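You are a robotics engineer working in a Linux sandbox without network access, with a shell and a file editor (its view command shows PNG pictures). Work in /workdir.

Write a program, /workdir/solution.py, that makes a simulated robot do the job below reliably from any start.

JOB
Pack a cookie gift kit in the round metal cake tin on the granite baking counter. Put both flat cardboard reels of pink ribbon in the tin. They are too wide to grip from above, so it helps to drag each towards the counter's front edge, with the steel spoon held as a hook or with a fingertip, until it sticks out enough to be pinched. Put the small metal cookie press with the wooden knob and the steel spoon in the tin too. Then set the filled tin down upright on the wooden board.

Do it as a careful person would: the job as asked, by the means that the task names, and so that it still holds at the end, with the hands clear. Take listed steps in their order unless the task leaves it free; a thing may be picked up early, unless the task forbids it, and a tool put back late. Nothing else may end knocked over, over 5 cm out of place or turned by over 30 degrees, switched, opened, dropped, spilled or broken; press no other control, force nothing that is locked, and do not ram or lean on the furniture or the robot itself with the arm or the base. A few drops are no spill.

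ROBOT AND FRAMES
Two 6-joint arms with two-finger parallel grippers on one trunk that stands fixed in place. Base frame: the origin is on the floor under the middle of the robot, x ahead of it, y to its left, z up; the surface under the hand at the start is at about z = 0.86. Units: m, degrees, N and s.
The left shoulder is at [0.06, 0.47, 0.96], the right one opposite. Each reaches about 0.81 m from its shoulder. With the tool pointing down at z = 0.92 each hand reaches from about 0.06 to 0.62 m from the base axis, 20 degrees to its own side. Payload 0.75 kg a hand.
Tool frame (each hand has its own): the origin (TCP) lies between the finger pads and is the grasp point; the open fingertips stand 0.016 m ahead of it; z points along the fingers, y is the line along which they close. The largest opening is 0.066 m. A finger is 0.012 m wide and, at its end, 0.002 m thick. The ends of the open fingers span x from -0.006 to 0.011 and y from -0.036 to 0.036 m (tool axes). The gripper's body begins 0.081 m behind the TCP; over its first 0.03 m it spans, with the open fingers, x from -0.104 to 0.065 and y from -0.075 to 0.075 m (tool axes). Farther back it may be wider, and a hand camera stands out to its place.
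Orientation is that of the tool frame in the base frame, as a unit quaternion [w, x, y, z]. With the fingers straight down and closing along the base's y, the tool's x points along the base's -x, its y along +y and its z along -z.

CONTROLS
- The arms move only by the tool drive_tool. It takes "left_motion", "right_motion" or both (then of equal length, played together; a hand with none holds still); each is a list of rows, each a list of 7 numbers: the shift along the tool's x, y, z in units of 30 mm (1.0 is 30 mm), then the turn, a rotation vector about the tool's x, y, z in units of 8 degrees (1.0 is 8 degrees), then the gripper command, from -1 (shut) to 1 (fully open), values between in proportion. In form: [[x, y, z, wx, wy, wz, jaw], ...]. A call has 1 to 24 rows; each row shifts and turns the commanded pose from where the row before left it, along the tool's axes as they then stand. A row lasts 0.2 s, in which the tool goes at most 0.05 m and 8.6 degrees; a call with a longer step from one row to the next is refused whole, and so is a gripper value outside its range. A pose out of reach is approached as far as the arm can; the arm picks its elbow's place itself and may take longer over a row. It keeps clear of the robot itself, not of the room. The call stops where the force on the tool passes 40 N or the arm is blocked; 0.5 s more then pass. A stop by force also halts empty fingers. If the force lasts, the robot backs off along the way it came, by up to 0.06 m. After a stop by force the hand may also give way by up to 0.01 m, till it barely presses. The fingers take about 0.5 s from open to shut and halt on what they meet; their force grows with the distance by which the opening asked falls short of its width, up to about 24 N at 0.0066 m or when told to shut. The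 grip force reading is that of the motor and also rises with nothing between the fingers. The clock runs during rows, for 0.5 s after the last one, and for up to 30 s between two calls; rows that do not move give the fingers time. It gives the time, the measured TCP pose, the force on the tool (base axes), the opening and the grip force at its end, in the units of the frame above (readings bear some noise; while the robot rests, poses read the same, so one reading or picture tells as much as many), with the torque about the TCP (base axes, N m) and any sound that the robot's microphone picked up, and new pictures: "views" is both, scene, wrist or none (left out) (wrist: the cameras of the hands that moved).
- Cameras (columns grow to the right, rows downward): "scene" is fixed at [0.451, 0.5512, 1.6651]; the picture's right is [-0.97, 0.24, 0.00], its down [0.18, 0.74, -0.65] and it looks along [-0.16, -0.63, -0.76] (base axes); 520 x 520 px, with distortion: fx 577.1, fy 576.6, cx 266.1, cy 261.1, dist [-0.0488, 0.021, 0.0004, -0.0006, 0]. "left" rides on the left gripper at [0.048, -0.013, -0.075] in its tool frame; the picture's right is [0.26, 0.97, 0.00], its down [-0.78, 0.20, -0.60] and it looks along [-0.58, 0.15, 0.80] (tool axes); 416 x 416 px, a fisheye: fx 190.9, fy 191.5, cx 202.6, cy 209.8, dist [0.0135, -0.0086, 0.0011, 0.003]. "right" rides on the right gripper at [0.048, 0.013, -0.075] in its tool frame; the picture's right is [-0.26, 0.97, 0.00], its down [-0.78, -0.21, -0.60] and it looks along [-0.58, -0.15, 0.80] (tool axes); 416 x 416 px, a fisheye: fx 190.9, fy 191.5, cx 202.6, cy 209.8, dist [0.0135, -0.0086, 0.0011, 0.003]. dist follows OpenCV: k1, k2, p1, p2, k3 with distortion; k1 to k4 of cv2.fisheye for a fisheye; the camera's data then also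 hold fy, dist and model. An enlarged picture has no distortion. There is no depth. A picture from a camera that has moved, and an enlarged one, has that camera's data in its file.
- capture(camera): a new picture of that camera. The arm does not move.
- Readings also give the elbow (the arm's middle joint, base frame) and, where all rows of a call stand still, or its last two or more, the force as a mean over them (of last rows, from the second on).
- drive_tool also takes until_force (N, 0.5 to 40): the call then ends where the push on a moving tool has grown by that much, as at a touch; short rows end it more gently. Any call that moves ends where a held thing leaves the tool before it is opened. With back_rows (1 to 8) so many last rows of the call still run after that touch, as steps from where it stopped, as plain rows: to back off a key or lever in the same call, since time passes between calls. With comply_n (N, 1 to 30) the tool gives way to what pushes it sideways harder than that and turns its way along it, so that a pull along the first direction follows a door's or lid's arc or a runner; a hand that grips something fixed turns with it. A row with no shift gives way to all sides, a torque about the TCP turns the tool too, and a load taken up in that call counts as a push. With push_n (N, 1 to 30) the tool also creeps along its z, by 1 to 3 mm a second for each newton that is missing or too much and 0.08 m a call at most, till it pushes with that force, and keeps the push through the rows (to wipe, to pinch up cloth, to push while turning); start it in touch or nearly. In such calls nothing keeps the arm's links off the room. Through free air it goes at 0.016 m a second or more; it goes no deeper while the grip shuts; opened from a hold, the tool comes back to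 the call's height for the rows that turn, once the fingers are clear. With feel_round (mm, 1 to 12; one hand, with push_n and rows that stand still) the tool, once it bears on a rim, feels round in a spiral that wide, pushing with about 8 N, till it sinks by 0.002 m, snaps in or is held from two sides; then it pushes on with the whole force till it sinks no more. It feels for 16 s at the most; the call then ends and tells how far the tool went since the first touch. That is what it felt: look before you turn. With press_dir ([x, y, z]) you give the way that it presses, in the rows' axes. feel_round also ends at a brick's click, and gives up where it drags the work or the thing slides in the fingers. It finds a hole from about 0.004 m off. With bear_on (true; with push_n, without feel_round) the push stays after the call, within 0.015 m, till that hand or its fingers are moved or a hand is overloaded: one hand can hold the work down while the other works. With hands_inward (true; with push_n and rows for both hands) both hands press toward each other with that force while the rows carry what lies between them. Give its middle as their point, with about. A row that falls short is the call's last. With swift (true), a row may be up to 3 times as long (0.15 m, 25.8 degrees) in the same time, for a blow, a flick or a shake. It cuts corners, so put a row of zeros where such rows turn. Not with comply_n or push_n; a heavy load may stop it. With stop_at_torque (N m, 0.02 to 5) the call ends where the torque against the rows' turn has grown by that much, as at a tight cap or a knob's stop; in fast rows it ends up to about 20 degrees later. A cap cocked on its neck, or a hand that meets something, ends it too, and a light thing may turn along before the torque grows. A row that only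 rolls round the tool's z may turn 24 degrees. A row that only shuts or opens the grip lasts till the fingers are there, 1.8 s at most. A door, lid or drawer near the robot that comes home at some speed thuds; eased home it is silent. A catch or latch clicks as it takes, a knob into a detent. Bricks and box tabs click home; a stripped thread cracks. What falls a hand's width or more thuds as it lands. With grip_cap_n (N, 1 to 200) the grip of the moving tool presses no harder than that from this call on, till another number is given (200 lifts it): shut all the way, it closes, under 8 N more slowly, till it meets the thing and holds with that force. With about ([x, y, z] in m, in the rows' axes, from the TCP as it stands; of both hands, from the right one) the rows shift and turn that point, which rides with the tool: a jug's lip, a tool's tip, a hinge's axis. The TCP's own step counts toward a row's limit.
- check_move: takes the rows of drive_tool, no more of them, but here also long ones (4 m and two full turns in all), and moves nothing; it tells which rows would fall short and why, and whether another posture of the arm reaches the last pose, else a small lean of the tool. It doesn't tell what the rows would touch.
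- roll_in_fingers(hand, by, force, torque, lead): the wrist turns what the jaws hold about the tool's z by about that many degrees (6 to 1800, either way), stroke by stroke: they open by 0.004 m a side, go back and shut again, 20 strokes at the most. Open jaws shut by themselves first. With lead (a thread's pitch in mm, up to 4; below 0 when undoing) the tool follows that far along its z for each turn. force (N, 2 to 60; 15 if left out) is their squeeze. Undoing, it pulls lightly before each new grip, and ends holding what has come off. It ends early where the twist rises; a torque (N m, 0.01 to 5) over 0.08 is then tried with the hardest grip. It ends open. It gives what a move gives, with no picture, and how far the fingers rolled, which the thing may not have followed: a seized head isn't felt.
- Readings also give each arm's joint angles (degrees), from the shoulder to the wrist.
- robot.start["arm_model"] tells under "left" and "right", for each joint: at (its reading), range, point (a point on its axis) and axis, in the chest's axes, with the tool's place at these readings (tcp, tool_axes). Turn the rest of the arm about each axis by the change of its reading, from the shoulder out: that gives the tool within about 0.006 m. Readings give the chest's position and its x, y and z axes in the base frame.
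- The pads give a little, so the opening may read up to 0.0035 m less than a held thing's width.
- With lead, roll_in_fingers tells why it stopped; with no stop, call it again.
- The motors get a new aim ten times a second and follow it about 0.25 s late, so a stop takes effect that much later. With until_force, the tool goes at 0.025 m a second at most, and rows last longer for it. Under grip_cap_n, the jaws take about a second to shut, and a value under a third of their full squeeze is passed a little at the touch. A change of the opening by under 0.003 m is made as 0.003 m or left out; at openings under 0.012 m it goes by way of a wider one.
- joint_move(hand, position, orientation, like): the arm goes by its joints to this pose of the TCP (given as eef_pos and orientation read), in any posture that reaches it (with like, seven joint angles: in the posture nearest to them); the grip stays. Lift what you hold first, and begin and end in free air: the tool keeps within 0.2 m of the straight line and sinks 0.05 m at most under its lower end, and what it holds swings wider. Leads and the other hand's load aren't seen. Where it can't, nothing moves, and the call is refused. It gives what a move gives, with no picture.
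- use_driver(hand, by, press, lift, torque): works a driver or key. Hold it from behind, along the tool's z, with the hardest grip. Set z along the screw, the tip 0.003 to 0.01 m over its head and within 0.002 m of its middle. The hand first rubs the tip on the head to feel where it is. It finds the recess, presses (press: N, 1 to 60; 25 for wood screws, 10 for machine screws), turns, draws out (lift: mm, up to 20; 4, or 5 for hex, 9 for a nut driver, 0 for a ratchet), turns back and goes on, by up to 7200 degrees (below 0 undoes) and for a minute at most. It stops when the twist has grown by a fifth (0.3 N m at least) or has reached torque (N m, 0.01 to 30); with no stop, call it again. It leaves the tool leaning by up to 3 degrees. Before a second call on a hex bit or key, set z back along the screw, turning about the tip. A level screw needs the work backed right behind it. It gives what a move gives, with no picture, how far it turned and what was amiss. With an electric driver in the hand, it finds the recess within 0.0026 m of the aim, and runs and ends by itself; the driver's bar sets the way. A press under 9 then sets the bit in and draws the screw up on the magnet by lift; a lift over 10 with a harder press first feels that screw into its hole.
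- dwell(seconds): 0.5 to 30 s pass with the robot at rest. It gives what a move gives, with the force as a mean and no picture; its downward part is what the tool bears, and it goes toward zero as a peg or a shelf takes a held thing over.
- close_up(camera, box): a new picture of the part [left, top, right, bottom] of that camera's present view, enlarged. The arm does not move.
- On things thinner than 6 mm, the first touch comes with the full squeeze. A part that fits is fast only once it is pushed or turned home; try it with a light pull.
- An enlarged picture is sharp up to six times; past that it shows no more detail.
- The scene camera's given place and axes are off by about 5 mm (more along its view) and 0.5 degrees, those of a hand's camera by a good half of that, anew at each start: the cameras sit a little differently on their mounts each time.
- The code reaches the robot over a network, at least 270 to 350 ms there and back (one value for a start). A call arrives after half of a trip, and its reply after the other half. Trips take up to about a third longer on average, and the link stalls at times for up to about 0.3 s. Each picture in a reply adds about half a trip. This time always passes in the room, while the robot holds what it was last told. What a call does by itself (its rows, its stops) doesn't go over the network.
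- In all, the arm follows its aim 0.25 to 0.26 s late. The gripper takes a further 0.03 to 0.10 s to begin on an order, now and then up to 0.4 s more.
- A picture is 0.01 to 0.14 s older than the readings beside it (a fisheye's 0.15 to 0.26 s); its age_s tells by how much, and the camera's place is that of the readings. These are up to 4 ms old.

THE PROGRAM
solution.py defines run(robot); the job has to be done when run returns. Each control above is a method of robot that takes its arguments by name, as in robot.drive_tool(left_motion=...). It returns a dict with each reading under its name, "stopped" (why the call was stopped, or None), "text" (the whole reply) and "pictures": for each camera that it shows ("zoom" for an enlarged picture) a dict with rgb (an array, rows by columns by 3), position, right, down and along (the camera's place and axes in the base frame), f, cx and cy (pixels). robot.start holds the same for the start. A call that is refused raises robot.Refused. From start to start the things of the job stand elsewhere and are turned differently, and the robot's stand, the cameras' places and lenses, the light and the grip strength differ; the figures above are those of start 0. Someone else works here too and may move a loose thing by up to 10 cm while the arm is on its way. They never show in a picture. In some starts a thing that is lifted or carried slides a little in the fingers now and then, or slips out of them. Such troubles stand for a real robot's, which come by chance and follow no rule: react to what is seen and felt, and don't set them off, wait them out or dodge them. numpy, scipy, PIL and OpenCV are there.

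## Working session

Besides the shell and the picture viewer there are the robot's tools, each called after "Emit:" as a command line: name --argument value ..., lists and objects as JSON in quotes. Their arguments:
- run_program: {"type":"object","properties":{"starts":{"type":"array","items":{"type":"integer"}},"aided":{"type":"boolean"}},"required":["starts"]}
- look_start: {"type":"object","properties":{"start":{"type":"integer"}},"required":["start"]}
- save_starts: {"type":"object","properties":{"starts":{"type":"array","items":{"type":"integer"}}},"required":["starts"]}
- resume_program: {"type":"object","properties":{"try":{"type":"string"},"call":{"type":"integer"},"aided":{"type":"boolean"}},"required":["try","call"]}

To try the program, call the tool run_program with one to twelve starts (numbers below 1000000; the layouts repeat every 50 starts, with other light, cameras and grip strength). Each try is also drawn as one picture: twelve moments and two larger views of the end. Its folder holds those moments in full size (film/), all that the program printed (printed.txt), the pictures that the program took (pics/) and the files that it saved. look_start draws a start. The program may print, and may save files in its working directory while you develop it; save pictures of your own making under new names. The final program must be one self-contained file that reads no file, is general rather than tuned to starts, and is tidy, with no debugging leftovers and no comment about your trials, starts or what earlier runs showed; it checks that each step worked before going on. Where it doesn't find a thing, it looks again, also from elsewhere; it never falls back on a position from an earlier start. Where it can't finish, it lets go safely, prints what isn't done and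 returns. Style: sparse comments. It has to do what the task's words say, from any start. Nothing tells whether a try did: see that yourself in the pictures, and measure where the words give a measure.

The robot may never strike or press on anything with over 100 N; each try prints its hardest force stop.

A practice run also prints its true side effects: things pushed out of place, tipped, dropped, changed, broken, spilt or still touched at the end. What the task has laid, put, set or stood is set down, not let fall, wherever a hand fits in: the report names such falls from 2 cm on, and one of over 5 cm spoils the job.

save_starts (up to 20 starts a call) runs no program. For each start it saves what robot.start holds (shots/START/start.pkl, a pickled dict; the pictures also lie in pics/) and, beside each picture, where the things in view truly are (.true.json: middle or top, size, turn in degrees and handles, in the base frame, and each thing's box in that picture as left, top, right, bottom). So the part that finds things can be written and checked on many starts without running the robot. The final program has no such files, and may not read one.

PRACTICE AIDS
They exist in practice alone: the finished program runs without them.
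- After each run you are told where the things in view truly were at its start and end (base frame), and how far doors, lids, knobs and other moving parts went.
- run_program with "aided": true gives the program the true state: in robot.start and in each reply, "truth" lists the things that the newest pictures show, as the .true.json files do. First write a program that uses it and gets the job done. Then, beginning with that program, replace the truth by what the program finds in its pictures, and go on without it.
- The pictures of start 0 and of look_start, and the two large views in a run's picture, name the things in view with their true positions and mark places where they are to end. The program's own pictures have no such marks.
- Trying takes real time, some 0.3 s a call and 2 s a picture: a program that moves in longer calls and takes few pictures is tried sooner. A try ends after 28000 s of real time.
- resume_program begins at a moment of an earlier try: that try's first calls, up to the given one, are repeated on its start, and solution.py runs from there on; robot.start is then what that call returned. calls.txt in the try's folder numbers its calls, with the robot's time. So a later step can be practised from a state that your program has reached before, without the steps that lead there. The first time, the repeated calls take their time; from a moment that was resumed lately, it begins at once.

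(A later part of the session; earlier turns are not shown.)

```bash
cd /workdir && sed -n 331,700p src/40_steps.py
```

```text
        plan = plan or self.plan_press(True)
        if plan is None:
            raise Trouble("the press is out of reach")
        hand, lean, R = plan
        note("press", hand.name, lean)  #DEV
        self.go(hand, *backed(self.knob_pose(press.xy, R), 0.06))
        self.confirm(hand, press)
        pose = self.knob_pose(press.xy, R)
        self.close_on(hand, pose, 0.044, backed(pose, 0.03))
        self.check_hold(hand, "press", 0.01, 0.027)
        self.take(hand, pose, cylinder_points(at(press.xy, self.support(press.xy) + STAR_H / 2), UP, PRESS_R, STAR_H))
        self.press = None
        hand.follow([raised(pose, 0.03)], 0.01)
        hand.look()  #DEV
        over, down = self.over_tin(hand, lambda: self.plan_press_down(hand, lean, False) or self.plan_press_down(hand, lean, True))
        self.check_hold(hand, "press", 0.01, 0.027)
        hand.reach(*raised(down, 0.068))
        hand.reach(*raised(down, 0.028), 0.012)
        hand.follow([raised(down, -0.001)], 0.006)
        self.let_go(hand, down, 0.04)
        self.press = Thing(down[0] + down[1] @ (FINGERTIP - 0.009 * UP), 0)
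        self.find_again(hand, self.press)

    # ---- spoon

    def spoon_pose(self, grip, middle, frame):
        """The tool's pose for a grip (place along the handle, lean, roll) on a spoon whose x axis runs to its bowl."""
        along, lean, roll = grip
        return tip_at(middle + frame @ [along, 0, -0.003], frame @ tool_frame(0, lean, roll))

    def spoon_rests(self):
        """Ways for the spoon to lie, with its handle on the rim and its bowl on the floor or a reel."""
        wall = Obstacles([prism(self.tin.xy, 2, TIN_R, hollow=True)])
        rests, outline, floor = [], spoon_outline(), self.level(self.tin.xy)
        for yaw, aside, inside in itertools.product(range(0, 360, 10), (0, -0.015, 0.015, -0.03, 0.03), (0.16, 0.148)):
            rim = at(self.tin.xy, floor + TIN_H - TIN_FLOOR + 0.002)
            rim += turn(UP, yaw) @ [-np.sqrt(TIN_R ** 2 - aside ** 2), aside, 0]
            bowl = rim + (inside - BOWL_L / 2) * heading(yaw)
            under = [reel for reel in self.reels if apart(reel.xy, bowl) < 0.018]
            drop = rim[2] - 0.003 - floor - REEL_H * len(under)
            frame = turn(UP, yaw) @ turn([0, 1, 0], np.degrees(np.arcsin(drop / inside)))
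            middle = rim + frame[:, 0] * (inside - SPOON_L / 2)
            points = middle + outline @ frame.T
            things = Obstacles(self.prisms(self.tin, self.board, self.spoon, *under) + [prism(self.tin.xy, 0)])
            rests.append((min(things.gaps(points).min(), wall.gaps(points[:12]).min()), middle, frame))
        return sorted(rests, key=lambda rest: -min(rest[0], 0.008) - 0.002 * rest[2][1, 0])

    def plan_spoon_down(self, hand, grip, rests):
        obstacles = self.obstacles(self.spoon, self.board, counter=False)

        def room(rest):
            pose = self.spoon_pose(grip, *rest[1:])
            return min(rest[0] + 0.003, hand.room(obstacles, (pose, raised(pose, 0.075)), 0.022))

        best = choose(rests[:70], room, 0.008, 0.002)
        if best:
            note("spoon down", hand.name, grip, mm(best[0]), mm(room(best)), best[2][:, 0].round(2))  #DEV
            pose = self.spoon_pose(grip, *best[1:])
            return [raised(pose, 0.075), pose, best[1:]]

    def spoon_pick(self, grip):
        spoon = self.spoon
        return self.spoon_pose(grip, at(spoon.xy, self.ground(spoon.xy) + 0.003), turn(UP, spoon.yaw))

    def plan_spoon(self, leans):
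        rests, under = self.spoon_rests(), [self.board] * self.on_board(self.spoon.xy)
        obstacles = self.obstacles(self.spoon, *under, counter=False)
        for lean, hand, along, roll in itertools.product(leans, self.hands[::-1], (0, -0.02, 0.018), (0, 180)):
            grip = along, lean, roll
            pose = self.spoon_pick(grip)
            if hand.at_ease(*raised(pose, 0.025)) and hand.room(obstacles, (pose, backed(pose, 0.08)), 0.026) > 0.005:
                if self.plan_spoon_down(hand, grip, rests):
                    return hand, grip

    def pack_spoon(self):
        spoon, plan = self.spoon, self.plan_spoon((0, 12, -12))
        if plan is None and self.bring_tin_near():
            return
        plan = plan or self.plan_spoon((22, -22, 32, -32))
        if plan is None:
            raise Trouble("the spoon is out of reach")
        hand, grip = plan
        note("spoon", hand.name, grip)  #DEV
        self.go(hand, *backed(self.spoon_pick(grip), 0.08))
        self.confirm(hand, spoon, 0.012)
        pose = self.spoon_pick(grip)
        self.close_on(hand, raised(pose, -0.002), 0.026, backed(pose, 0.015))
        self.take(hand, pose, at(spoon.xy, self.ground(spoon.xy) + 0.003) + spoon_outline() @ turn(UP, spoon.yaw).T)
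        self.check_hold(hand, "spoon", 0.002, 0.014)
        self.spoon = None
        hand.follow([raised(pose, 0.025)], 0.008)
        hand.look()  #DEV
        over, down, rest = self.over_tin(hand, lambda: self.plan_spoon_down(hand, grip, self.spoon_rests()))
        hand.reach(*raised(down, 0.065))
        hand.reach(*raised(down, 0.012), 0.012)
        hand.follow([raised(down, 0.001)], 0.006)
        self.check_hold(hand, "spoon", 0.002, 0.014)
        self.let_go(hand, down, 0.022)
        self.spoon = Thing(rest[0], 0, bearing(rest[1][:, 0]))
        self.find_again(hand, self.tin)
        spoon = find_spoon_in_tin(self.view, self.tin_foot(), self.spoon)
        if spoon is None:
            raise Trouble("the spoon does not show in the tin")
        self.spoon = spoon

    # ---- tin

    def wall_pose(self, grip, xy, turned=0.0, tilt=0.0):
        """The tool's pose for a grip (bearing on the rim, way along it, lean) on the tin's wall."""
        side, way, lean = grip
        outward = heading(side + turned)
        point = at(xy, self.ground(xy) + TIN_H - 0.034) + (TIN_R - 0.003) * outward
        return tip_at(point, turn(np.cross(UP, outward), tilt) @ tool_frame(side + turned + way, lean))

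    def carry_poses(self, grip, goal, turned):
        """The tin sags in the fingers, so the hand tilts it up by as much."""
        height = max(self.ground(self.tin.xy), self.ground(goal)) + 0.024
        return [raised(self.wall_pose(grip, xy, angle, self.SAG), height - self.ground(xy))
                for xy, angle in ((self.tin.xy, 0), (goal, turned))]

    def plan_carry(self, hand, goals):
        """A grip on the tin's wall, a goal and a turn of the tin on the way there."""
        near, far = self.obstacles(self.tin), self.obstacles(self.tin, self.board, *self.contents(), counter=False)
        toward = bearing(hand.chain.shoulder[:2] - self.tin.xy)
        sticks_out = np.zeros((0, 3))
        if self.spoon in self.contents():
            sticks_out = at(self.spoon.xy, self.level(self.tin.xy) + 0.07) - SPOON_L / 2 * heading([self.spoon.yaw])
        grips = []
        for lean, off, way in itertools.product((0, 15, -15, 25), sorted(range(-90, 91, 15), key=abs), (90, -90)):
            grip = toward + off, way, lean
            pose = self.wall_pose(grip, self.tin.xy)
            if hand.at_ease(*raised(pose, 0.04)) and hand.room(near, (pose, raised(pose, 0.06)), 0.024) > 0.002:
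                grips.append((grip, (sticks_out - pose[0]) @ pose[1]))

        def room(option):
            (grip, load), goal, turned = option
            pose, way = self.wall_pose(grip, goal, turned), self.carry_poses(grip, goal, turned)
            gap = min(hand.room(far, (pose, *way), 0.024, load), hand.gap(far, *raised(pose, 0.06), 0.024))
            return gap if gap < 0.006 or hand.route_gap(far, way, -0.5) > -0.5 else -1

        for goal in goals:
            plan = choose(itertools.product(grips[:24], [goal], (0, 30, -30, 60, -60, 90, -90)), room, 0.025, 0.008)
            if plan:
                return plan[0][0], goal, plan[2]

    def carry_tin(self, hand, grip, goal, turned):
        note("carry", hand.name, grip, goal, turned)  #DEV
        tin, planned = self.tin, self.tin.xy
        self.find_again(hand, tin)
        if apart(planned, tin.xy) > 0.012:
            raise Moved("the tin has moved")
        self.go(hand, *raised(self.wall_pose(grip, tin.xy), 0.06))
        self.confirm_wall(hand)
        pose = self.wall_pose(grip, tin.xy)
        self.close_on(hand, pose, 0.024, raised(pose, 0.045))
        self.check_hold(hand, "tin", 0.0003, 0.008)
        up = self.carry_poses(grip, goal, turned)[0]
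        hand.load = (cylinder_points(self.tin_foot() + TIN_H / 2 * UP, UP, TIN_R, TIN_H) - pose[0]) @ pose[1]
        hand.put_back = lambda: hand.follow([up, pose], 0.008)
        hand.reach(*up, 0.008, 0.004, 2)
        grip = grip[0], grip[1] - self.swing(hand, pose), grip[2]
        over, down = self.carry_poses(grip, goal, turned)[1], self.wall_pose(grip, goal, turned)
        hand.reach(*over, 0.015)
        self.check_hold(hand, "tin", 0.0003, 0.008)
        foot = at(goal, self.ground(goal) + (over[0] - down[0])[2])
        if self.on_board(goal) and board_shows(hand.look(), self.board, foot) is False:
            raise Trouble("the board has moved")
        hand.trim[:] = 0
        hand.follow([raised(down, -0.001)], 0.005)
        self.let_go(hand, down, 0.024, 0.06)
        self.shift_tin(goal, turned)
        tin.sure = 0
        self.find_again(hand, tin)

    def swing(self, hand, taken):
        """The flat fingers turn the tin a little as they shut on its round wall."""
        view = hand.look()
        before, pivot = (p + R @ FINGERTIP for p, R in (taken, hand.pose()))
        tops = [(reel, REEL_R, self.level(reel.xy) + REEL_H) for reel in self.reels]
        if self.press:
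            tops.append((self.press, KNOB_R, self.support(self.press.xy) + PRESS_H))
        discs = [(at(thing.xy, z) + pivot - before, radius) for thing, radius, z in tops if self.in_tin(thing.xy)]
        return find_swing(view, pivot, unit(at(before[:2] - self.tin.xy, 0)), discs) if discs else 0

    def confirm_wall(self, hand):
        xy = self.tin.xy
        self.observe(hand)
        if apart(xy, self.tin.xy) > 0.008:
            raise Moved("the tin has moved")

    def bring_tin_near(self):
        """Move the tin along the counter to where both hands reach it better. Returns whether there was such a place."""
        obstacles = self.obstacles(self.tin, *self.contents(), counter=False)
        spots, rooms = self.counter_spots(TIN_R, self.tin, *self.contents())

        def stretch(xy):
            return max(apart(xy, hand.chain.shoulder) for hand in self.hands) + 0.1 * apart(xy, self.tin.xy)

        def clear(xy):
            gaps = obstacles.gaps(np.linspace(at(self.tin.xy, TOP + 0.02), at(xy, TOP + 0.02), 12)) - TIN_R
            return gaps.min() > min(gaps[0] - 0.002, 0.01)

        goals = [xy for xy in sorted(spots[rooms > 0.02], key=stretch) if stretch(xy) < stretch(self.tin.xy) - 0.015 and clear(xy)]
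        for hand in self.hands:
            plan = self.plan_carry(hand, goals[:12])
            if plan:
                self.carry_tin(hand, *plan)
                return True
        return False

    def set_tin_on_board(self):
        self.find_again(self.left, self.board)
        along = heading(self.board.yaw)[:2] * np.sign(heading(self.board.yaw)[0])
        spots = [self.board.xy + a * along + b * along[::-1] * [-1, 1]
                 for b in (0, -0.01, 0.01) for a in (-0.02, -0.027)]
        rim = TIN_R * AROUND[::10] + [0, 0, TOP + TIN_H]
        goals = sorted(spots, key=lambda xy: -min(self.clutter.gaps(rim + at(xy, 0)).min(), 0.015))
        note("goals", np.round(goals[:3], 3).tolist(), [mm(self.clutter.gaps(rim + at(xy, 0)).min()) for xy in goals])  #DEV
        for hand in self.hands[::-1]:
            plan = self.plan_carry(hand, goals[:3])
            if plan:
                self.carry_tin(hand, *plan)
                self.look_down_on(hand, Thing(self.board.xy - 0.13 * along), 0.23)
                if not board_shows(self.view, self.board, self.tin_foot()):
                    raise Trouble("the board does not show under the tin")
                return
        if not self.bring_tin_near():
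            raise Trouble("the tin cannot be carried to the board")

    # ---- the whole

    def open_steps(self):
        """What is left to do, in order: its name, and the step unless the thing for it is missing."""
        steps = []
        loose = [reel for reel in self.reels if not self.in_tin(reel.xy)]
        if loose or len(self.reels) < 2:
            steps.append(("both reels in the tin", loose and self.pack_reel))
        for name, thing, step in (("press", self.press, self.pack_press), ("spoon", self.spoon, self.pack_spoon)):
            if thing not in self.contents():
                steps.append(("the %s in the tin" % name, thing and step))
        if not (self.tin and self.on_board(self.tin.xy, 0.045)):
            steps.append(("the tin on the board", self.tin and self.board and self.set_tin_on_board))
        return steps

    def get_clear(self):
        for hand in self.hands:
            for _ in range(3):
                try:
                    self.withdraw(hand)
                    break
                except Trouble as trouble:
                    print(trouble)

    def work(self):
        self.map_counter()
        failures, known, name = collections.Counter(), False, "a look round"
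        for _ in range(50):
            try:
                if not known:
                    name = "a look round"
                    self.survey()
                    known = True
                name, step = next((s for s in self.open_steps() if s[1] and failures[s[0]] < 5), (None, None))
                if step is None:
                    break
                note("=====", name)  #DEV
                step()
            except Moved as news:
                print(news)
                note("MOVED", news)  #DEV
            except (Trouble, self.robot.Refused) as trouble:
                print(trouble)
                note("TROUBLE", trouble)  #DEV
                failures[name] += 1
                known = False
                self.get_clear()
                if failures["a look round"] > 2:
                    break
                if sum(failures.values()) > 4: break  #DEV


def run(robot):
    job = Job(robot)
    try:
        job.work()
    finally:
        job.get_clear()
        for hand in job.hands:
            try:
                job.park(hand)
            except Trouble as trouble:
                print(trouble)
        left = [name for name, _ in job.open_steps()]
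        print("Not done: " + "; ".join(left) if left else "Done.")
        dump()  #DEV
```

```bash
cd /workdir && cat src/17_room.py src/20_arm.py src/25_hand.py; cat dev/devtools.py
```

```text
# ---------------------------------------------------------------- obstacles

def prism(xy, top, radius=0.0, half=(0.0, 0.0), yaw=0.0, hollow=False):
    """An upright body that stands on the floor: a rounded box, or with `hollow` the tin's wall."""
    return [xy[0], xy[1], np.radians(yaw), half[0], half[1], radius, top, hollow]


class Obstacles:
    def __init__(self, prisms, clutter=None):
        self.x, self.y, yaw, self.long, self.wide, self.radius, self.top, hollow = np.array(prisms, float).T
        self.cos, self.sin, self.hollow = np.cos(yaw), np.sin(yaw), hollow > 0
        self.clutter = clutter

    def gaps(self, points):
        dx, dy, rise = points[:, :1] - self.x, points[:, 1:2] - self.y, points[:, 2:] - self.top
        u = np.abs(dx * self.cos + dy * self.sin) - self.long
        v = np.abs(dy * self.cos - dx * self.sin) - self.wide
        flat = np.hypot(np.maximum(u, 0), np.maximum(v, 0)) + np.minimum(np.maximum(u, v), 0) - self.radius
        flat = np.where(self.hollow, np.maximum(flat, -0.003 + 0.085 * np.clip(rise, -TIN_H, 0) - flat), flat)
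        gaps = (np.hypot(np.maximum(flat, 0), np.maximum(rise, 0)) + np.minimum(np.maximum(flat, rise), 0)).min(1)
        return np.minimum(gaps, self.clutter.gaps(points)) if self.clutter else gaps


class Clutter:
    """All else on the counter. Space counts as free above any line of sight that ends on bare granite."""

    def __init__(self, views, edge, known):
        self.grid = Grid(0.1, 0.8, -0.6, 0.5, 0.01)
        levels = np.arange(46) * self.grid.step
        free = np.zeros(self.grid.shape + levels.shape, bool)
        for view in views:
            rgb = view.rgb * view.balance
            grain = grain_of(rgb, 0.7) * cv2.erode(view.usable, np.ones((5, 5)))
            bare = (grain > 0.5 * np.percentile(grain[grain > 0], 80)) & (np.abs(hues(blur(rgb, 2))[0]) < 0.12)
            bare = cv2.dilate(cv2.erode(bare.astype(np.uint8), np.ones((15, 15))), np.ones((11, 11)))
            for k, level in enumerate(levels[:15]):
                uv = view.pixels(self.grid.points(TOP + level)).astype(np.float32)
                free[..., k] |= cv2.remap(bare, uv[..., 0], uv[..., 1], cv2.INTER_NEAREST) > 0
        free[..., 0] |= free[..., 1]
        height = (~np.logical_or.accumulate(free, axis=2)).sum(2).astype(np.uint8)
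        floor = self.grid.points(TOP)
        cleared = known.gaps(floor.reshape(-1, 3)).reshape(self.grid.shape) < 0.015
        cleared |= floor[..., 0] < edge(floor[..., 1]) + 0.06
        for operation, size in ((cv2.MORPH_OPEN, 5), (cv2.MORPH_CLOSE, 7)):
            height = cv2.morphologyEx(height * ~cleared, operation, np.ones((size, size)))
        self.height = height * ~cleared  #DEV
        self.distance = (distance_transform_edt(np.arange(len(levels)) >= (height * ~cleared)[..., None]) - 0.5) * self.grid.step

    def gaps(self, points):
        return map_coordinates(self.distance, ((points - at(self.grid.origin, TOP)) / self.grid.step).T,
                               order=1, mode="nearest")


# ---------------------------------------------------------------- arms

class Chain:
    """Forward and inverse kinematics of one arm, in the elbow-up posture."""
    JOINTS = [0, 1, 3, 4, 5, 6]

    def __init__(self, model, chest, chest_axes):
        B = np.array(chest_axes, float).T
        self.q0 = np.array(model["at"])[self.JOINTS]
        self.range = np.array(model["range"])[self.JOINTS]
        self.point = np.array(model["point"])[self.JOINTS] @ B.T + chest
        self.axis = unit(np.array(model["axis"])[self.JOINTS] @ B.T)
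        self.p0 = B @ model["tcp"] + chest
        self.R0 = Rotation.from_matrix(B @ np.array(model["tool_axes"]).T).as_matrix()
        self.shoulder, self.elbow, self.wrist = self.point[1], self.point[2], self.point[4]
        self.upper = np.linalg.norm(self.elbow - self.shoulder)
        self.fore = np.linalg.norm(self.wrist - self.elbow)
        self.to_wrist = self.R0.T @ (self.wrist - self.p0)

    def forward(self, q):
        p, R = self.p0, self.R0
        for i in range(5, -1, -1):
            T = turn(self.axis[i], q[i] - self.q0[i])
            p, R = self.point[i] + T @ (p - self.point[i]), T @ R
        return p, R

    def elbow_at(self, q):
        d = q - self.q0
        return self.shoulder + turn(self.axis[0], d[0]) @ turn(self.axis[1], d[1]) @ (self.elbow - self.shoulder)

    def inverse(self, p, R):
        a, S, E, W = self.axis, self.shoulder, self.elbow, self.wrist
        w = p + R @ self.to_wrist
        bend = (self.upper ** 2 + self.fore ** 2 - (w - S) @ (w - S)) / (2 * self.upper * self.fore)
        if abs(bend) >= 1:
            return None
        d1 = angle_about(a[0], W - S, w - S)
        now = angle_about(a[2], S - E, W - E)
        d3 = np.sign(now) * np.degrees(np.arccos(bend)) - now
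        T1, T3 = turn(a[0], d1), turn(a[2], d3)
        d2 = angle_about(a[1], E + T3 @ (W - E) - S, T1.T @ (w - S))
        M = (T1 @ turn(a[1], d2) @ T3).T @ R @ self.R0.T
        now = angle_about(a[4], a[3], a[5])
        d5 = np.sign(now) * np.degrees(np.arccos(np.clip(a[3] @ M @ a[5], -1, 1))) - now
        T5 = turn(a[4], d5)
        d4 = angle_about(a[3], T5 @ a[5], M @ a[5])
        d6 = angle_about(a[5], a[4], (turn(a[3], d4) @ T5).T @ M @ a[4])
        return wrap(self.q0 + [d1, d2, d3, d4, d5, d6])

    def margin(self, q):
        """Degrees left to the nearest joint limit, stretched elbow or straight wrist."""
        if q is None:
            return -90.0
        return float(min((q - self.range[:, 0]).min(), (self.range[:, 1] - q).min(),
                         0.6 * (q[2] - 10), 0.6 * (q[4] - 12)))


def finger_corners(width, side):
    """The corners of one finger's sections from the tip backward, in tool axes: (section, corner, xyz)."""
    sections = [(TIP, -0.0012, 0.0082, 0.0, 0.002), (-0.005, -0.009, 0.014, 0.002, 0.014),
                (-0.045, -0.023, 0.026, 0.006, 0.027), (-0.058, -0.027, 0.031, 0.007, 0.029),
                (-0.081, -0.018, 0.024, 0.008, 0.030)]
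    return np.array([[(x, side * (width / 2 + y), z) for x, y in ((x0, y0), (x1, y0), (x1, y1), (x0, y1))]
                     for z, x0, x1, y0, y1 in sections])


@functools.lru_cache(maxsize=None)
def gripper_balls(millimetres):
    """Balls that outline the gripper at an opening: rows of x, y, z and radius in tool axes."""
    balls = []
    for side in (-1, 1):
        corners = finger_corners(millimetres / 1000, side)
        for a, b in zip(corners, corners[1:]):
            for t in np.arange(0, 1, 0.008 / (a[0, 2] - b[0, 2])):
                balls += [(*corner, 0.0) for corner in a + t * (b - a)]
    for x, y in itertools.product(np.linspace(-0.094, 0.055, 11), np.linspace(-0.065, 0.065, 10)):
        balls += [(x, y, z, 0.01) for z in ((-0.091, -0.11, -0.13) if abs(y) > 0.06 or not -0.09 < x < 0.05 else (-0.091,))]
    balls += [(0.05, y, -0.08, 0.018) for y in (-0.013, 0.013)] + [(0, 0, z, 0.05) for z in (-0.15, -0.18, -0.21)]
    return np.array(balls)


def cylinder_points(centre, axis, radius, height):
    across = np.linalg.svd([axis])[2][1:]
    ring = radius * AROUND[::max(int(0.6 / radius), 1), :2] @ across
    return np.vstack([centre + ring + h * np.asarray(axis) for h in (-height / 2, 0, height / 2)])


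class Hand:
    """One arm. Poses passed in and out are true ones, in the frame of the counter's map."""
    # How far each joint trails its command while it turns up or down (degrees).
    TRAIL = np.array([[0.12, 0.68, 0.38, 0.15, 0.05, 0.2], [-0.08, -1.25, -0.42, -0.15, -0.25, -0.1]])
    # The outline of an open finger as its camera sees it.
    OUTLINE = [((-0.0211, 0.0383, -0.04), (-0.0011, 0.0329, TIP), 14), ((-0.0011, 0.0329, TIP), (0.0082, 0.0329, TIP), 8),
               ((0.0082, 0.0349, TIP), (0.012, 0.0469, -0.005), 12)]

    def __init__(self, robot, name, counter):
        start = robot.start
        self.robot, self.name, self.counter = robot, name, counter
        self.side = 1 if name == "left" else -1
        self.chain = Chain(start["arm_model"][name], np.array(start["chest position"]), start["chest axes"])
        self.read(start)
        self.aim_p, self.aim_R = self.read_p, self.read_R
        self.jaw = 1.0
        self.rising, self.trim = np.ones(6, bool), np.zeros(6)
        self.stopped = None
        self.load = self.put_back = None
        view = View(start["pictures"][name])
        self.cam_p = np.array([0.0483, -0.0128 * self.side, -0.075])
        self.cam_R = self.read_R.T @ view.R
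        self.fixes = []
        self.offsets = np.zeros(9)
        self.rest_p, self.rest_R = np.zeros(3), np.eye(3)
        self.open_views = [view]
        self.calibrate()

    def read(self, reply):
        w, x, y, z = reply[self.name + "_orientation"]
        self.read_p = np.array(reply[self.name + "_eef_pos"], float)
        self.read_R = Rotation.from_quat([x, y, z, w]).as_matrix()
        self.q = np.array(reply[self.name + "_joint angles"], float)[Chain.JOINTS]
        self.width = reply[self.name + "_grip_width"]
        self.squeeze = reply[self.name + "_gripper_force"]
        self.force = np.array(reply[self.name + "_force"], float)

    def calibrate(self):
        """Find where the camera sits on the hand, from the outline of the open fingers."""
        view = self.open_views[0]
        grey = blur(log_grey(np.mean([v.rgb for v in self.open_views], 0)), 0.7)
        points, along, sides = [], [], []
        for side, (a, b, n) in itertools.product((-1, 1), self.OUTLINE):
            a, b = np.multiply(a, [1, side, 1]), np.multiply(b, [1, side, 1])
            points += [a + (b - a) * (k + 0.8) / (n + 0.6) for k in range(n)]
            along += [0.01 * (b - a)] * n
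            sides += [side] * n
        points, along, sides = np.array(points), np.array(along), np.array(sides)

        def contrast(cam, gap):
            c = points - cam[..., None, :]
            uv = view.pixels_local(c @ self.cam_R)
            e = unit(view.pixels_local((c + along) @ self.cam_R) - uv)
            out = gap * sides[:, None] * np.stack([e[..., 1], -e[..., 0]], -1)
            a, b = (map_coordinates(grey, np.moveaxis(u[..., ::-1], -1, 0), order=1) for u in (uv + out, uv - out))
            return np.tanh(2 * (a - b)).mean(-1) + 0.3 * (a - b).mean(-1)

        steps = np.arange(-10, 10.1, 1.25) * 1e-3
        tries = [0.0483, -0.0128 * self.side, -0.075] + np.array(list(itertools.product(steps, steps, steps)))
        best = tries[contrast(tries, 2.0).argmax()] * 1e3
        self.cam_p = 1e-3 * minimize(lambda c: -contrast(c * 1e-3, 1.2), best, method="Nelder-Mead", options={
            "xatol": 0.05, "fatol": 1e-3, "initial_simplex": best + np.vstack([np.zeros(3), np.eye(3)])}).x
        note(self.name, "camera", mm(self.cam_p), contrast(self.cam_p, 1.2))  #DEV
        if self.fixes:
            self._learn()

    def _error(self, q, offsets):
        p0, R0 = self.chain.forward(q)
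        p1, R1 = self.chain.forward(q + offsets[:6])
        return p1 - p0 + offsets[6:], R1 @ R0.T

    def pose(self):
        dp, dR = self._error(self.q, self.offsets)
        return self.read_p + dp + self.rest_p, self.rest_R @ dR @ self.read_R

    def as_read(self, p, R):
        q = self.chain.inverse(p, R)
        dp, dR = self._error(self.q if q is None else q - self.offsets[:6], self.offsets)
        return p - dp - self.rest_p, dR.T @ self.rest_R.T @ R

    def _learn(self):
        """Fit joint offsets to the camera poses found so far, and keep what is left over at the last one."""
        prior = np.array([2.0] * 6 + [0.008] * 3)
        scale = np.array([0.0015] * 3 + [0.008] * 3)
        A, b = [np.diag(1 / prior)], [np.zeros(9)]
        for q, read_p, read_R, cam_p, cam_R in self.fixes[-24:]:
            R = cam_R @ self.cam_R.T
            p = cam_p - R @ self.cam_p
            dp, dR = self._error(q, self.offsets)
            J = np.zeros((6, 9))
            for i, e in enumerate(np.eye(9) * prior * 0.01):
                dp1, dR1 = self._error(q, self.offsets + e)
                J[:, i] = np.r_[dp1 - dp, cv2.Rodrigues(dR1 @ dR.T)[0].ravel()] / e[i]
            A.append(J / scale[:, None])
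            b.append((np.r_[p - read_p - dp, rotvec(R @ (dR @ read_R).T)] + J @ self.offsets) / scale)
        self.offsets = np.linalg.lstsq(np.vstack(A), np.concatenate(b), rcond=None)[0]
        dp, dR = self._error(q, self.offsets)
        self.rest_p, self.rest_R = p - read_p - dp, R @ (dR @ read_R).T

    def _hide_fingers(self, view, cam_R):
        for side in (-1, 1):
            corners = finger_corners(self.width, side)
            for a, b in zip(corners, corners[1:]):
                for t in (0, 0.25, 0.5, 0.75):
                    piece = np.vstack([a + t * (b - a), a + (t + 0.25) * (b - a)])
                    uv = view.pixels_local((piece - self.cam_p) @ cam_R)
                    cv2.fillConvexPoly(view.usable, cv2.convexHull(np.clip(uv, -5e3, 5e3).astype(np.int32)), 0)
        if self.load is not None and np.ptp(self.load, axis=0).max() < 0.1:
            uv = view.pixels_local((self.load - self.cam_p) @ cam_R)
            cv2.fillConvexPoly(view.usable, cv2.convexHull(uv.astype(np.int32)), 0)
        view.usable = cv2.erode(view.usable, np.ones((5, 5)))

    def look(self):
        """A picture from the hand at rest; where it shows enough granite, it also corrects the hand's pose."""
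        reply = self.drive([[0.0] * 6 + [self.jaw]] * 2, views="wrist")
        view = View(reply["pictures"].get(self.name) or self.robot.capture(camera=self.name)["pictures"][self.name])
        p, R = self.pose()
        before = p, R  #DEV
        view.p, view.R = p + R @ self.cam_p, R @ self.cam_R
        self._hide_fingers(view, self.cam_R)
        view.located = self.counter.locate(view, 14 if len(self.fixes) > 1 else 40) or self.counter.locate(view, 55)
        view.adapt()
        if view.located:
            self.fixes.append((self.q, self.read_p, self.read_R, view.p, view.R))
            self._learn()
        p, R = self.pose()  #DEV
        note(self.name, "look", len(LOG), view.located, "pos", p.round(4), "surprise", mm(p - before[0]), deg(R @ before[1].T), "hidden", mm(p - self.read_p), deg(R @ self.read_R.T))  #DEV
        keep("look", self, view, truth=reply.get("truth"))  #DEV
        return view

    def drive(self, rows, **options):
        for i in range(0, len(rows), 24):
            reply = self.robot.drive_tool(**{self.name + "_motion": rows[i:i + 24]}, **options)
            self.read(reply)
            self.stopped = reply["stopped"]
            if self.stopped or "short" in reply["text"]:
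                note(self.name, "STOPPED", self.stopped, self.force, self.width, [(k, v) for k, v in reply.items() if not k.startswith(("left_", "right_", "chest", "text", "truth", "pictures"))])  #DEV
                self.stopped = self.stopped or "fell short"
                self.aim_p, self.aim_R = self.chain.forward(self.q + self._trail())
                self.trim = np.zeros(6)
                break
        return reply

    def between(self, start, end, step):
        """Poses along a straight line, rolling the way round that the last joint allows."""
        (p0, R0), (p1, R1) = start, end
        swing = np.cross(R0[:, 2], R1[:, 2])
        size = np.degrees(np.arctan2(np.linalg.norm(swing), R0[:, 2] @ R1[:, 2]))
        axis = unit(swing + 1e-12)
        roll = angle_about(R1[:, 2], turn(axis, size) @ R0[:, 0], R1[:, 0])

        def poses(n):
            return [(p0 + t * (p1 - p0), turn(axis, t * size) @ R0 @ turn(UP, t * roll)) for t in np.arange(1, n + 1) / n]

        if abs(roll) > 20:
            joints = [self.chain.inverse(*pose) for pose in [start] + poses(8)]
            if np.abs(np.diff([q[5] for q in joints if q is not None])).max(initial=0) > 180:
                roll -= np.sign(roll) * 360
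        return poses(int(np.ceil(max(np.linalg.norm(p1 - p0) / step, np.hypot(size, roll) / min(7.0, 300 * step), 1))))

    def _trail(self):
        return np.where(self.rising, *self.TRAIL)

    def follow(self, poses, step=0.03, **options):
        """Drive through the poses, leading each joint by its friction."""
        rows, here, held = [], (self.read_p, self.read_R), self.q
        for pose in poses:
            there = self.as_read(np.asarray(pose[0], float), pose[1])
            for p, R in self.between(here, there, step):
                q = self.chain.inverse(p, R)
                if q is not None:
                    moving = np.abs(q - held) > 0.08
                    self.rising, held = np.where(moving, q > held, self.rising), np.where(moving, q, held)
                    p, R = self.chain.forward(q + self._trail() + self.trim)
                spin = rotvec(self.aim_R.T @ R)
                n = int(np.ceil(max(np.linalg.norm(p - self.aim_p) / 0.048, np.degrees(np.linalg.norm(spin)) / 8.4, 1)))
                shift = (p - self.aim_p) / n
                for _ in range(n):
                    rows.append([float(v) for v in (*self.aim_R.T @ shift / 0.03, *np.degrees(spin) / n / 8, self.jaw)])
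                    self.aim_p, self.aim_R = self.aim_p + shift, self.aim_R @ cv2.Rodrigues(spin / n)[0]
            rows.append([0.0] * 6 + [self.jaw])
            here = there
        self.drive(rows[:-1], **options)
        note(self.name, "move", np.round(poses[-1][0], 4), "err", mm(self.pose()[0] - poses[-1][0]), deg(self.pose()[1] @ poses[-1][1].T), "F", self.force, "w", self.width, self.squeeze)  #DEV
        if self.stopped:
            raise Trouble("the %s arm stopped: %s" % (self.name, self.stopped))

    def feel_sag(self):
        """In free air: take what the joints now trail beyond their friction as the sag to make up for."""
        aim = self.chain.inverse(self.aim_p, self.aim_R)
        if aim is not None:
            self.trim = aim - self.q - self._trail()
        if aim is None or np.abs(self.trim).max() > 2.5:
            note(self.name, "RESYNC", self.trim)  #DEV
            self.aim_p, self.aim_R = self.chain.forward(self.q + self._trail())
            self.trim = np.zeros(6)

    def reach(self, p, R, step=0.02, within=0.002, tries=3):
        """Go to a pose in free air, and work off what is left."""
        for _ in range(tries):
            self.follow([(p, R)], step)
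            self.feel_sag()
            now_p, now_R = self.pose()
            if np.linalg.norm(now_p - p) < within and np.linalg.norm(rotvec(now_R @ R.T)) < 12 * within:
                break

    def joints(self, p, R):
        """What the joints would read at a pose, or None out of reach."""
        q = self.chain.inverse(p - self.offsets[6:] - self.rest_p, self.rest_R.T @ R)
        return None if q is None else q - self.offsets[:6]

    def at_ease(self, p, R):
        """Whether the arm reaches a pose with enough to spare for corrections."""
        return self.chain.margin(self.joints(p, R)) > 10

    def gap(self, obstacles, p, R, opening=None, load=None):
        """The least distance of arm, gripper and load from the obstacles; -1 out of reach."""
        q = self.joints(p, R)
        if self.chain.margin(q) < 5:
            return -1.0
        balls = gripper_balls(int(1000 * (self.width if opening is None else opening)))
        forearm = np.linspace(p + R @ self.chain.to_wrist, self.chain.elbow_at(q), 8)
        load = np.zeros((0, 3)) if load is None else load
        gaps = obstacles.gaps(np.vstack([p + balls[:, :3] @ R.T, forearm, p + load @ R.T]))
        return float((gaps - np.r_[balls[:, 3], np.full(8, 0.05), np.zeros(len(load))]).min())

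    def room(self, obstacles, poses, opening, load=None):
        gap = 1.0
        for p, R in poses:
            gap = min(gap, self.gap(obstacles, p, R, opening, load))
            if gap < -0.012:
                break
        return gap

    def route_gap(self, obstacles, poses, least):
        gap, before = 1.0, self.joints(*poses[0])
        for start, end in zip(poses, poses[1:]):
            for p, R in self.between(start, end, 0.02):
                q = self.joints(p, R)
                if self.chain.margin(q) < 1 and np.linalg.norm(p - poses[0][0]) < 0.025:
                    continue
                if self.chain.margin(q) < 1 or (before is not None and np.abs(q - before).max() > 40):
                    return -1.0
                before = q
                if self.chain.margin(q) > 5:
                    gap = min(gap, self.gap(obstacles, p, R, load=self.load))
                if gap < least:
                    return gap
        return gap

    def aside(self, pose, rise, back):
        """The pose raised, and drawn back toward the shoulder."""
        return pose[0] + rise * UP + back * unit(at(self.chain.shoulder - pose[0], 0)), pose[1]

    def travel(self, obstacles, p, R, step=0.035):
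        """Go to a pose through free air, by way of raised poses where the straight way is not clear."""
        start, end = self.pose(), (np.asarray(p, float), R)
        ends = [self.gap(obstacles, *pose, load=self.load) for pose in (start, end)]
        wanted = min([0.03 if self.load is None else 0.018] + [gap - 0.003 for gap in ends if gap > -1])

        ways = [[]]
        for rise, back in itertools.product((0.02, 0.045, 0.08, 0.13), (0.0, 0.05, 0.12)):
            a, b = self.aside(start, rise, back), self.aside(end, rise, back)
            ways += [[a], [b], [a, b]]
        for y, (rise, back) in itertools.product((0.12, 0.25), ((0.0, 0.0), (0.06, 0.03), (0.12, 0.08))):
            middle = np.array([0.27, y * self.side, 1.08]), DOWN
            ways.append([self.aside(start, rise, back), middle, self.aside(end, rise, back)])
        best, least = None, min(wanted, 0.004)
        for way in ways:
            gap = self.route_gap(obstacles, [start, *way, end], least)
            if gap >= least:
                best, least = way, gap + 0.002
                if gap >= wanted:
                    break
        if best is None:
            raise Trouble("no clear way for the %s arm" % self.name)
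        self.follow([*best, end], step)
        self.feel_sag()

    def set_jaws(self, opening, rows=1, **options):
        jaws = np.linspace(self.jaw, np.clip(2 * opening / MAX_OPEN - 1, -1, 1), rows + 1)[1:]
        self.jaw = float(jaws[-1])
        self.drive([[0.0] * 6 + [float(jaw)] for jaw in jaws], **options)
        note(self.name, "jaws", opening, "w", self.width, self.squeeze, "pos", self.pose()[0].round(4), "F", self.force)  #DEV

import pickle, copy
LOG = []
CLOCK = [0.0]
NOTES = open("notes.txt", "w")
def note(*a): print(*a, file=NOTES, flush=True)
def mm(v): return (np.asarray(v) * 1000).round(1)
def deg(R): return np.degrees(rotvec(R)).round(1)
def keep(tag, hand, view, **kw):
    d = dict(tag=tag, view=dict(view.__dict__), **kw)
    if hand is not None:
        d.update(hand=hand.name, q=hand.q, read=(hand.read_p, hand.read_R), pose=hand.pose(), width=hand.width, cam=(hand.cam_p, hand.cam_R))
    LOG.append(d)
def dump(): pickle.dump(LOG, open('log.pkl', 'wb'))
def T(o, name): return [np.array(t['centre']) for t in o['truth'] if t['name'] == name]
def scene_zoom(robot, X, half, tag='scene'):
    sc = View(robot.start['pictures']['scene'])
    u, v = sc.pixels(X); h = max(half / np.linalg.norm(X - sc.p) * sc.f[0], 30)
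    u, v = np.clip([u, v], h, 520 - h)
    o = robot.close_up(camera='scene', box=[int(u - h), int(v - h), int(u + h), int(v + h)])
    z = View(o['pictures']['zoom']); keep(tag, None, z, truth=o.get('truth')); return z, o
```

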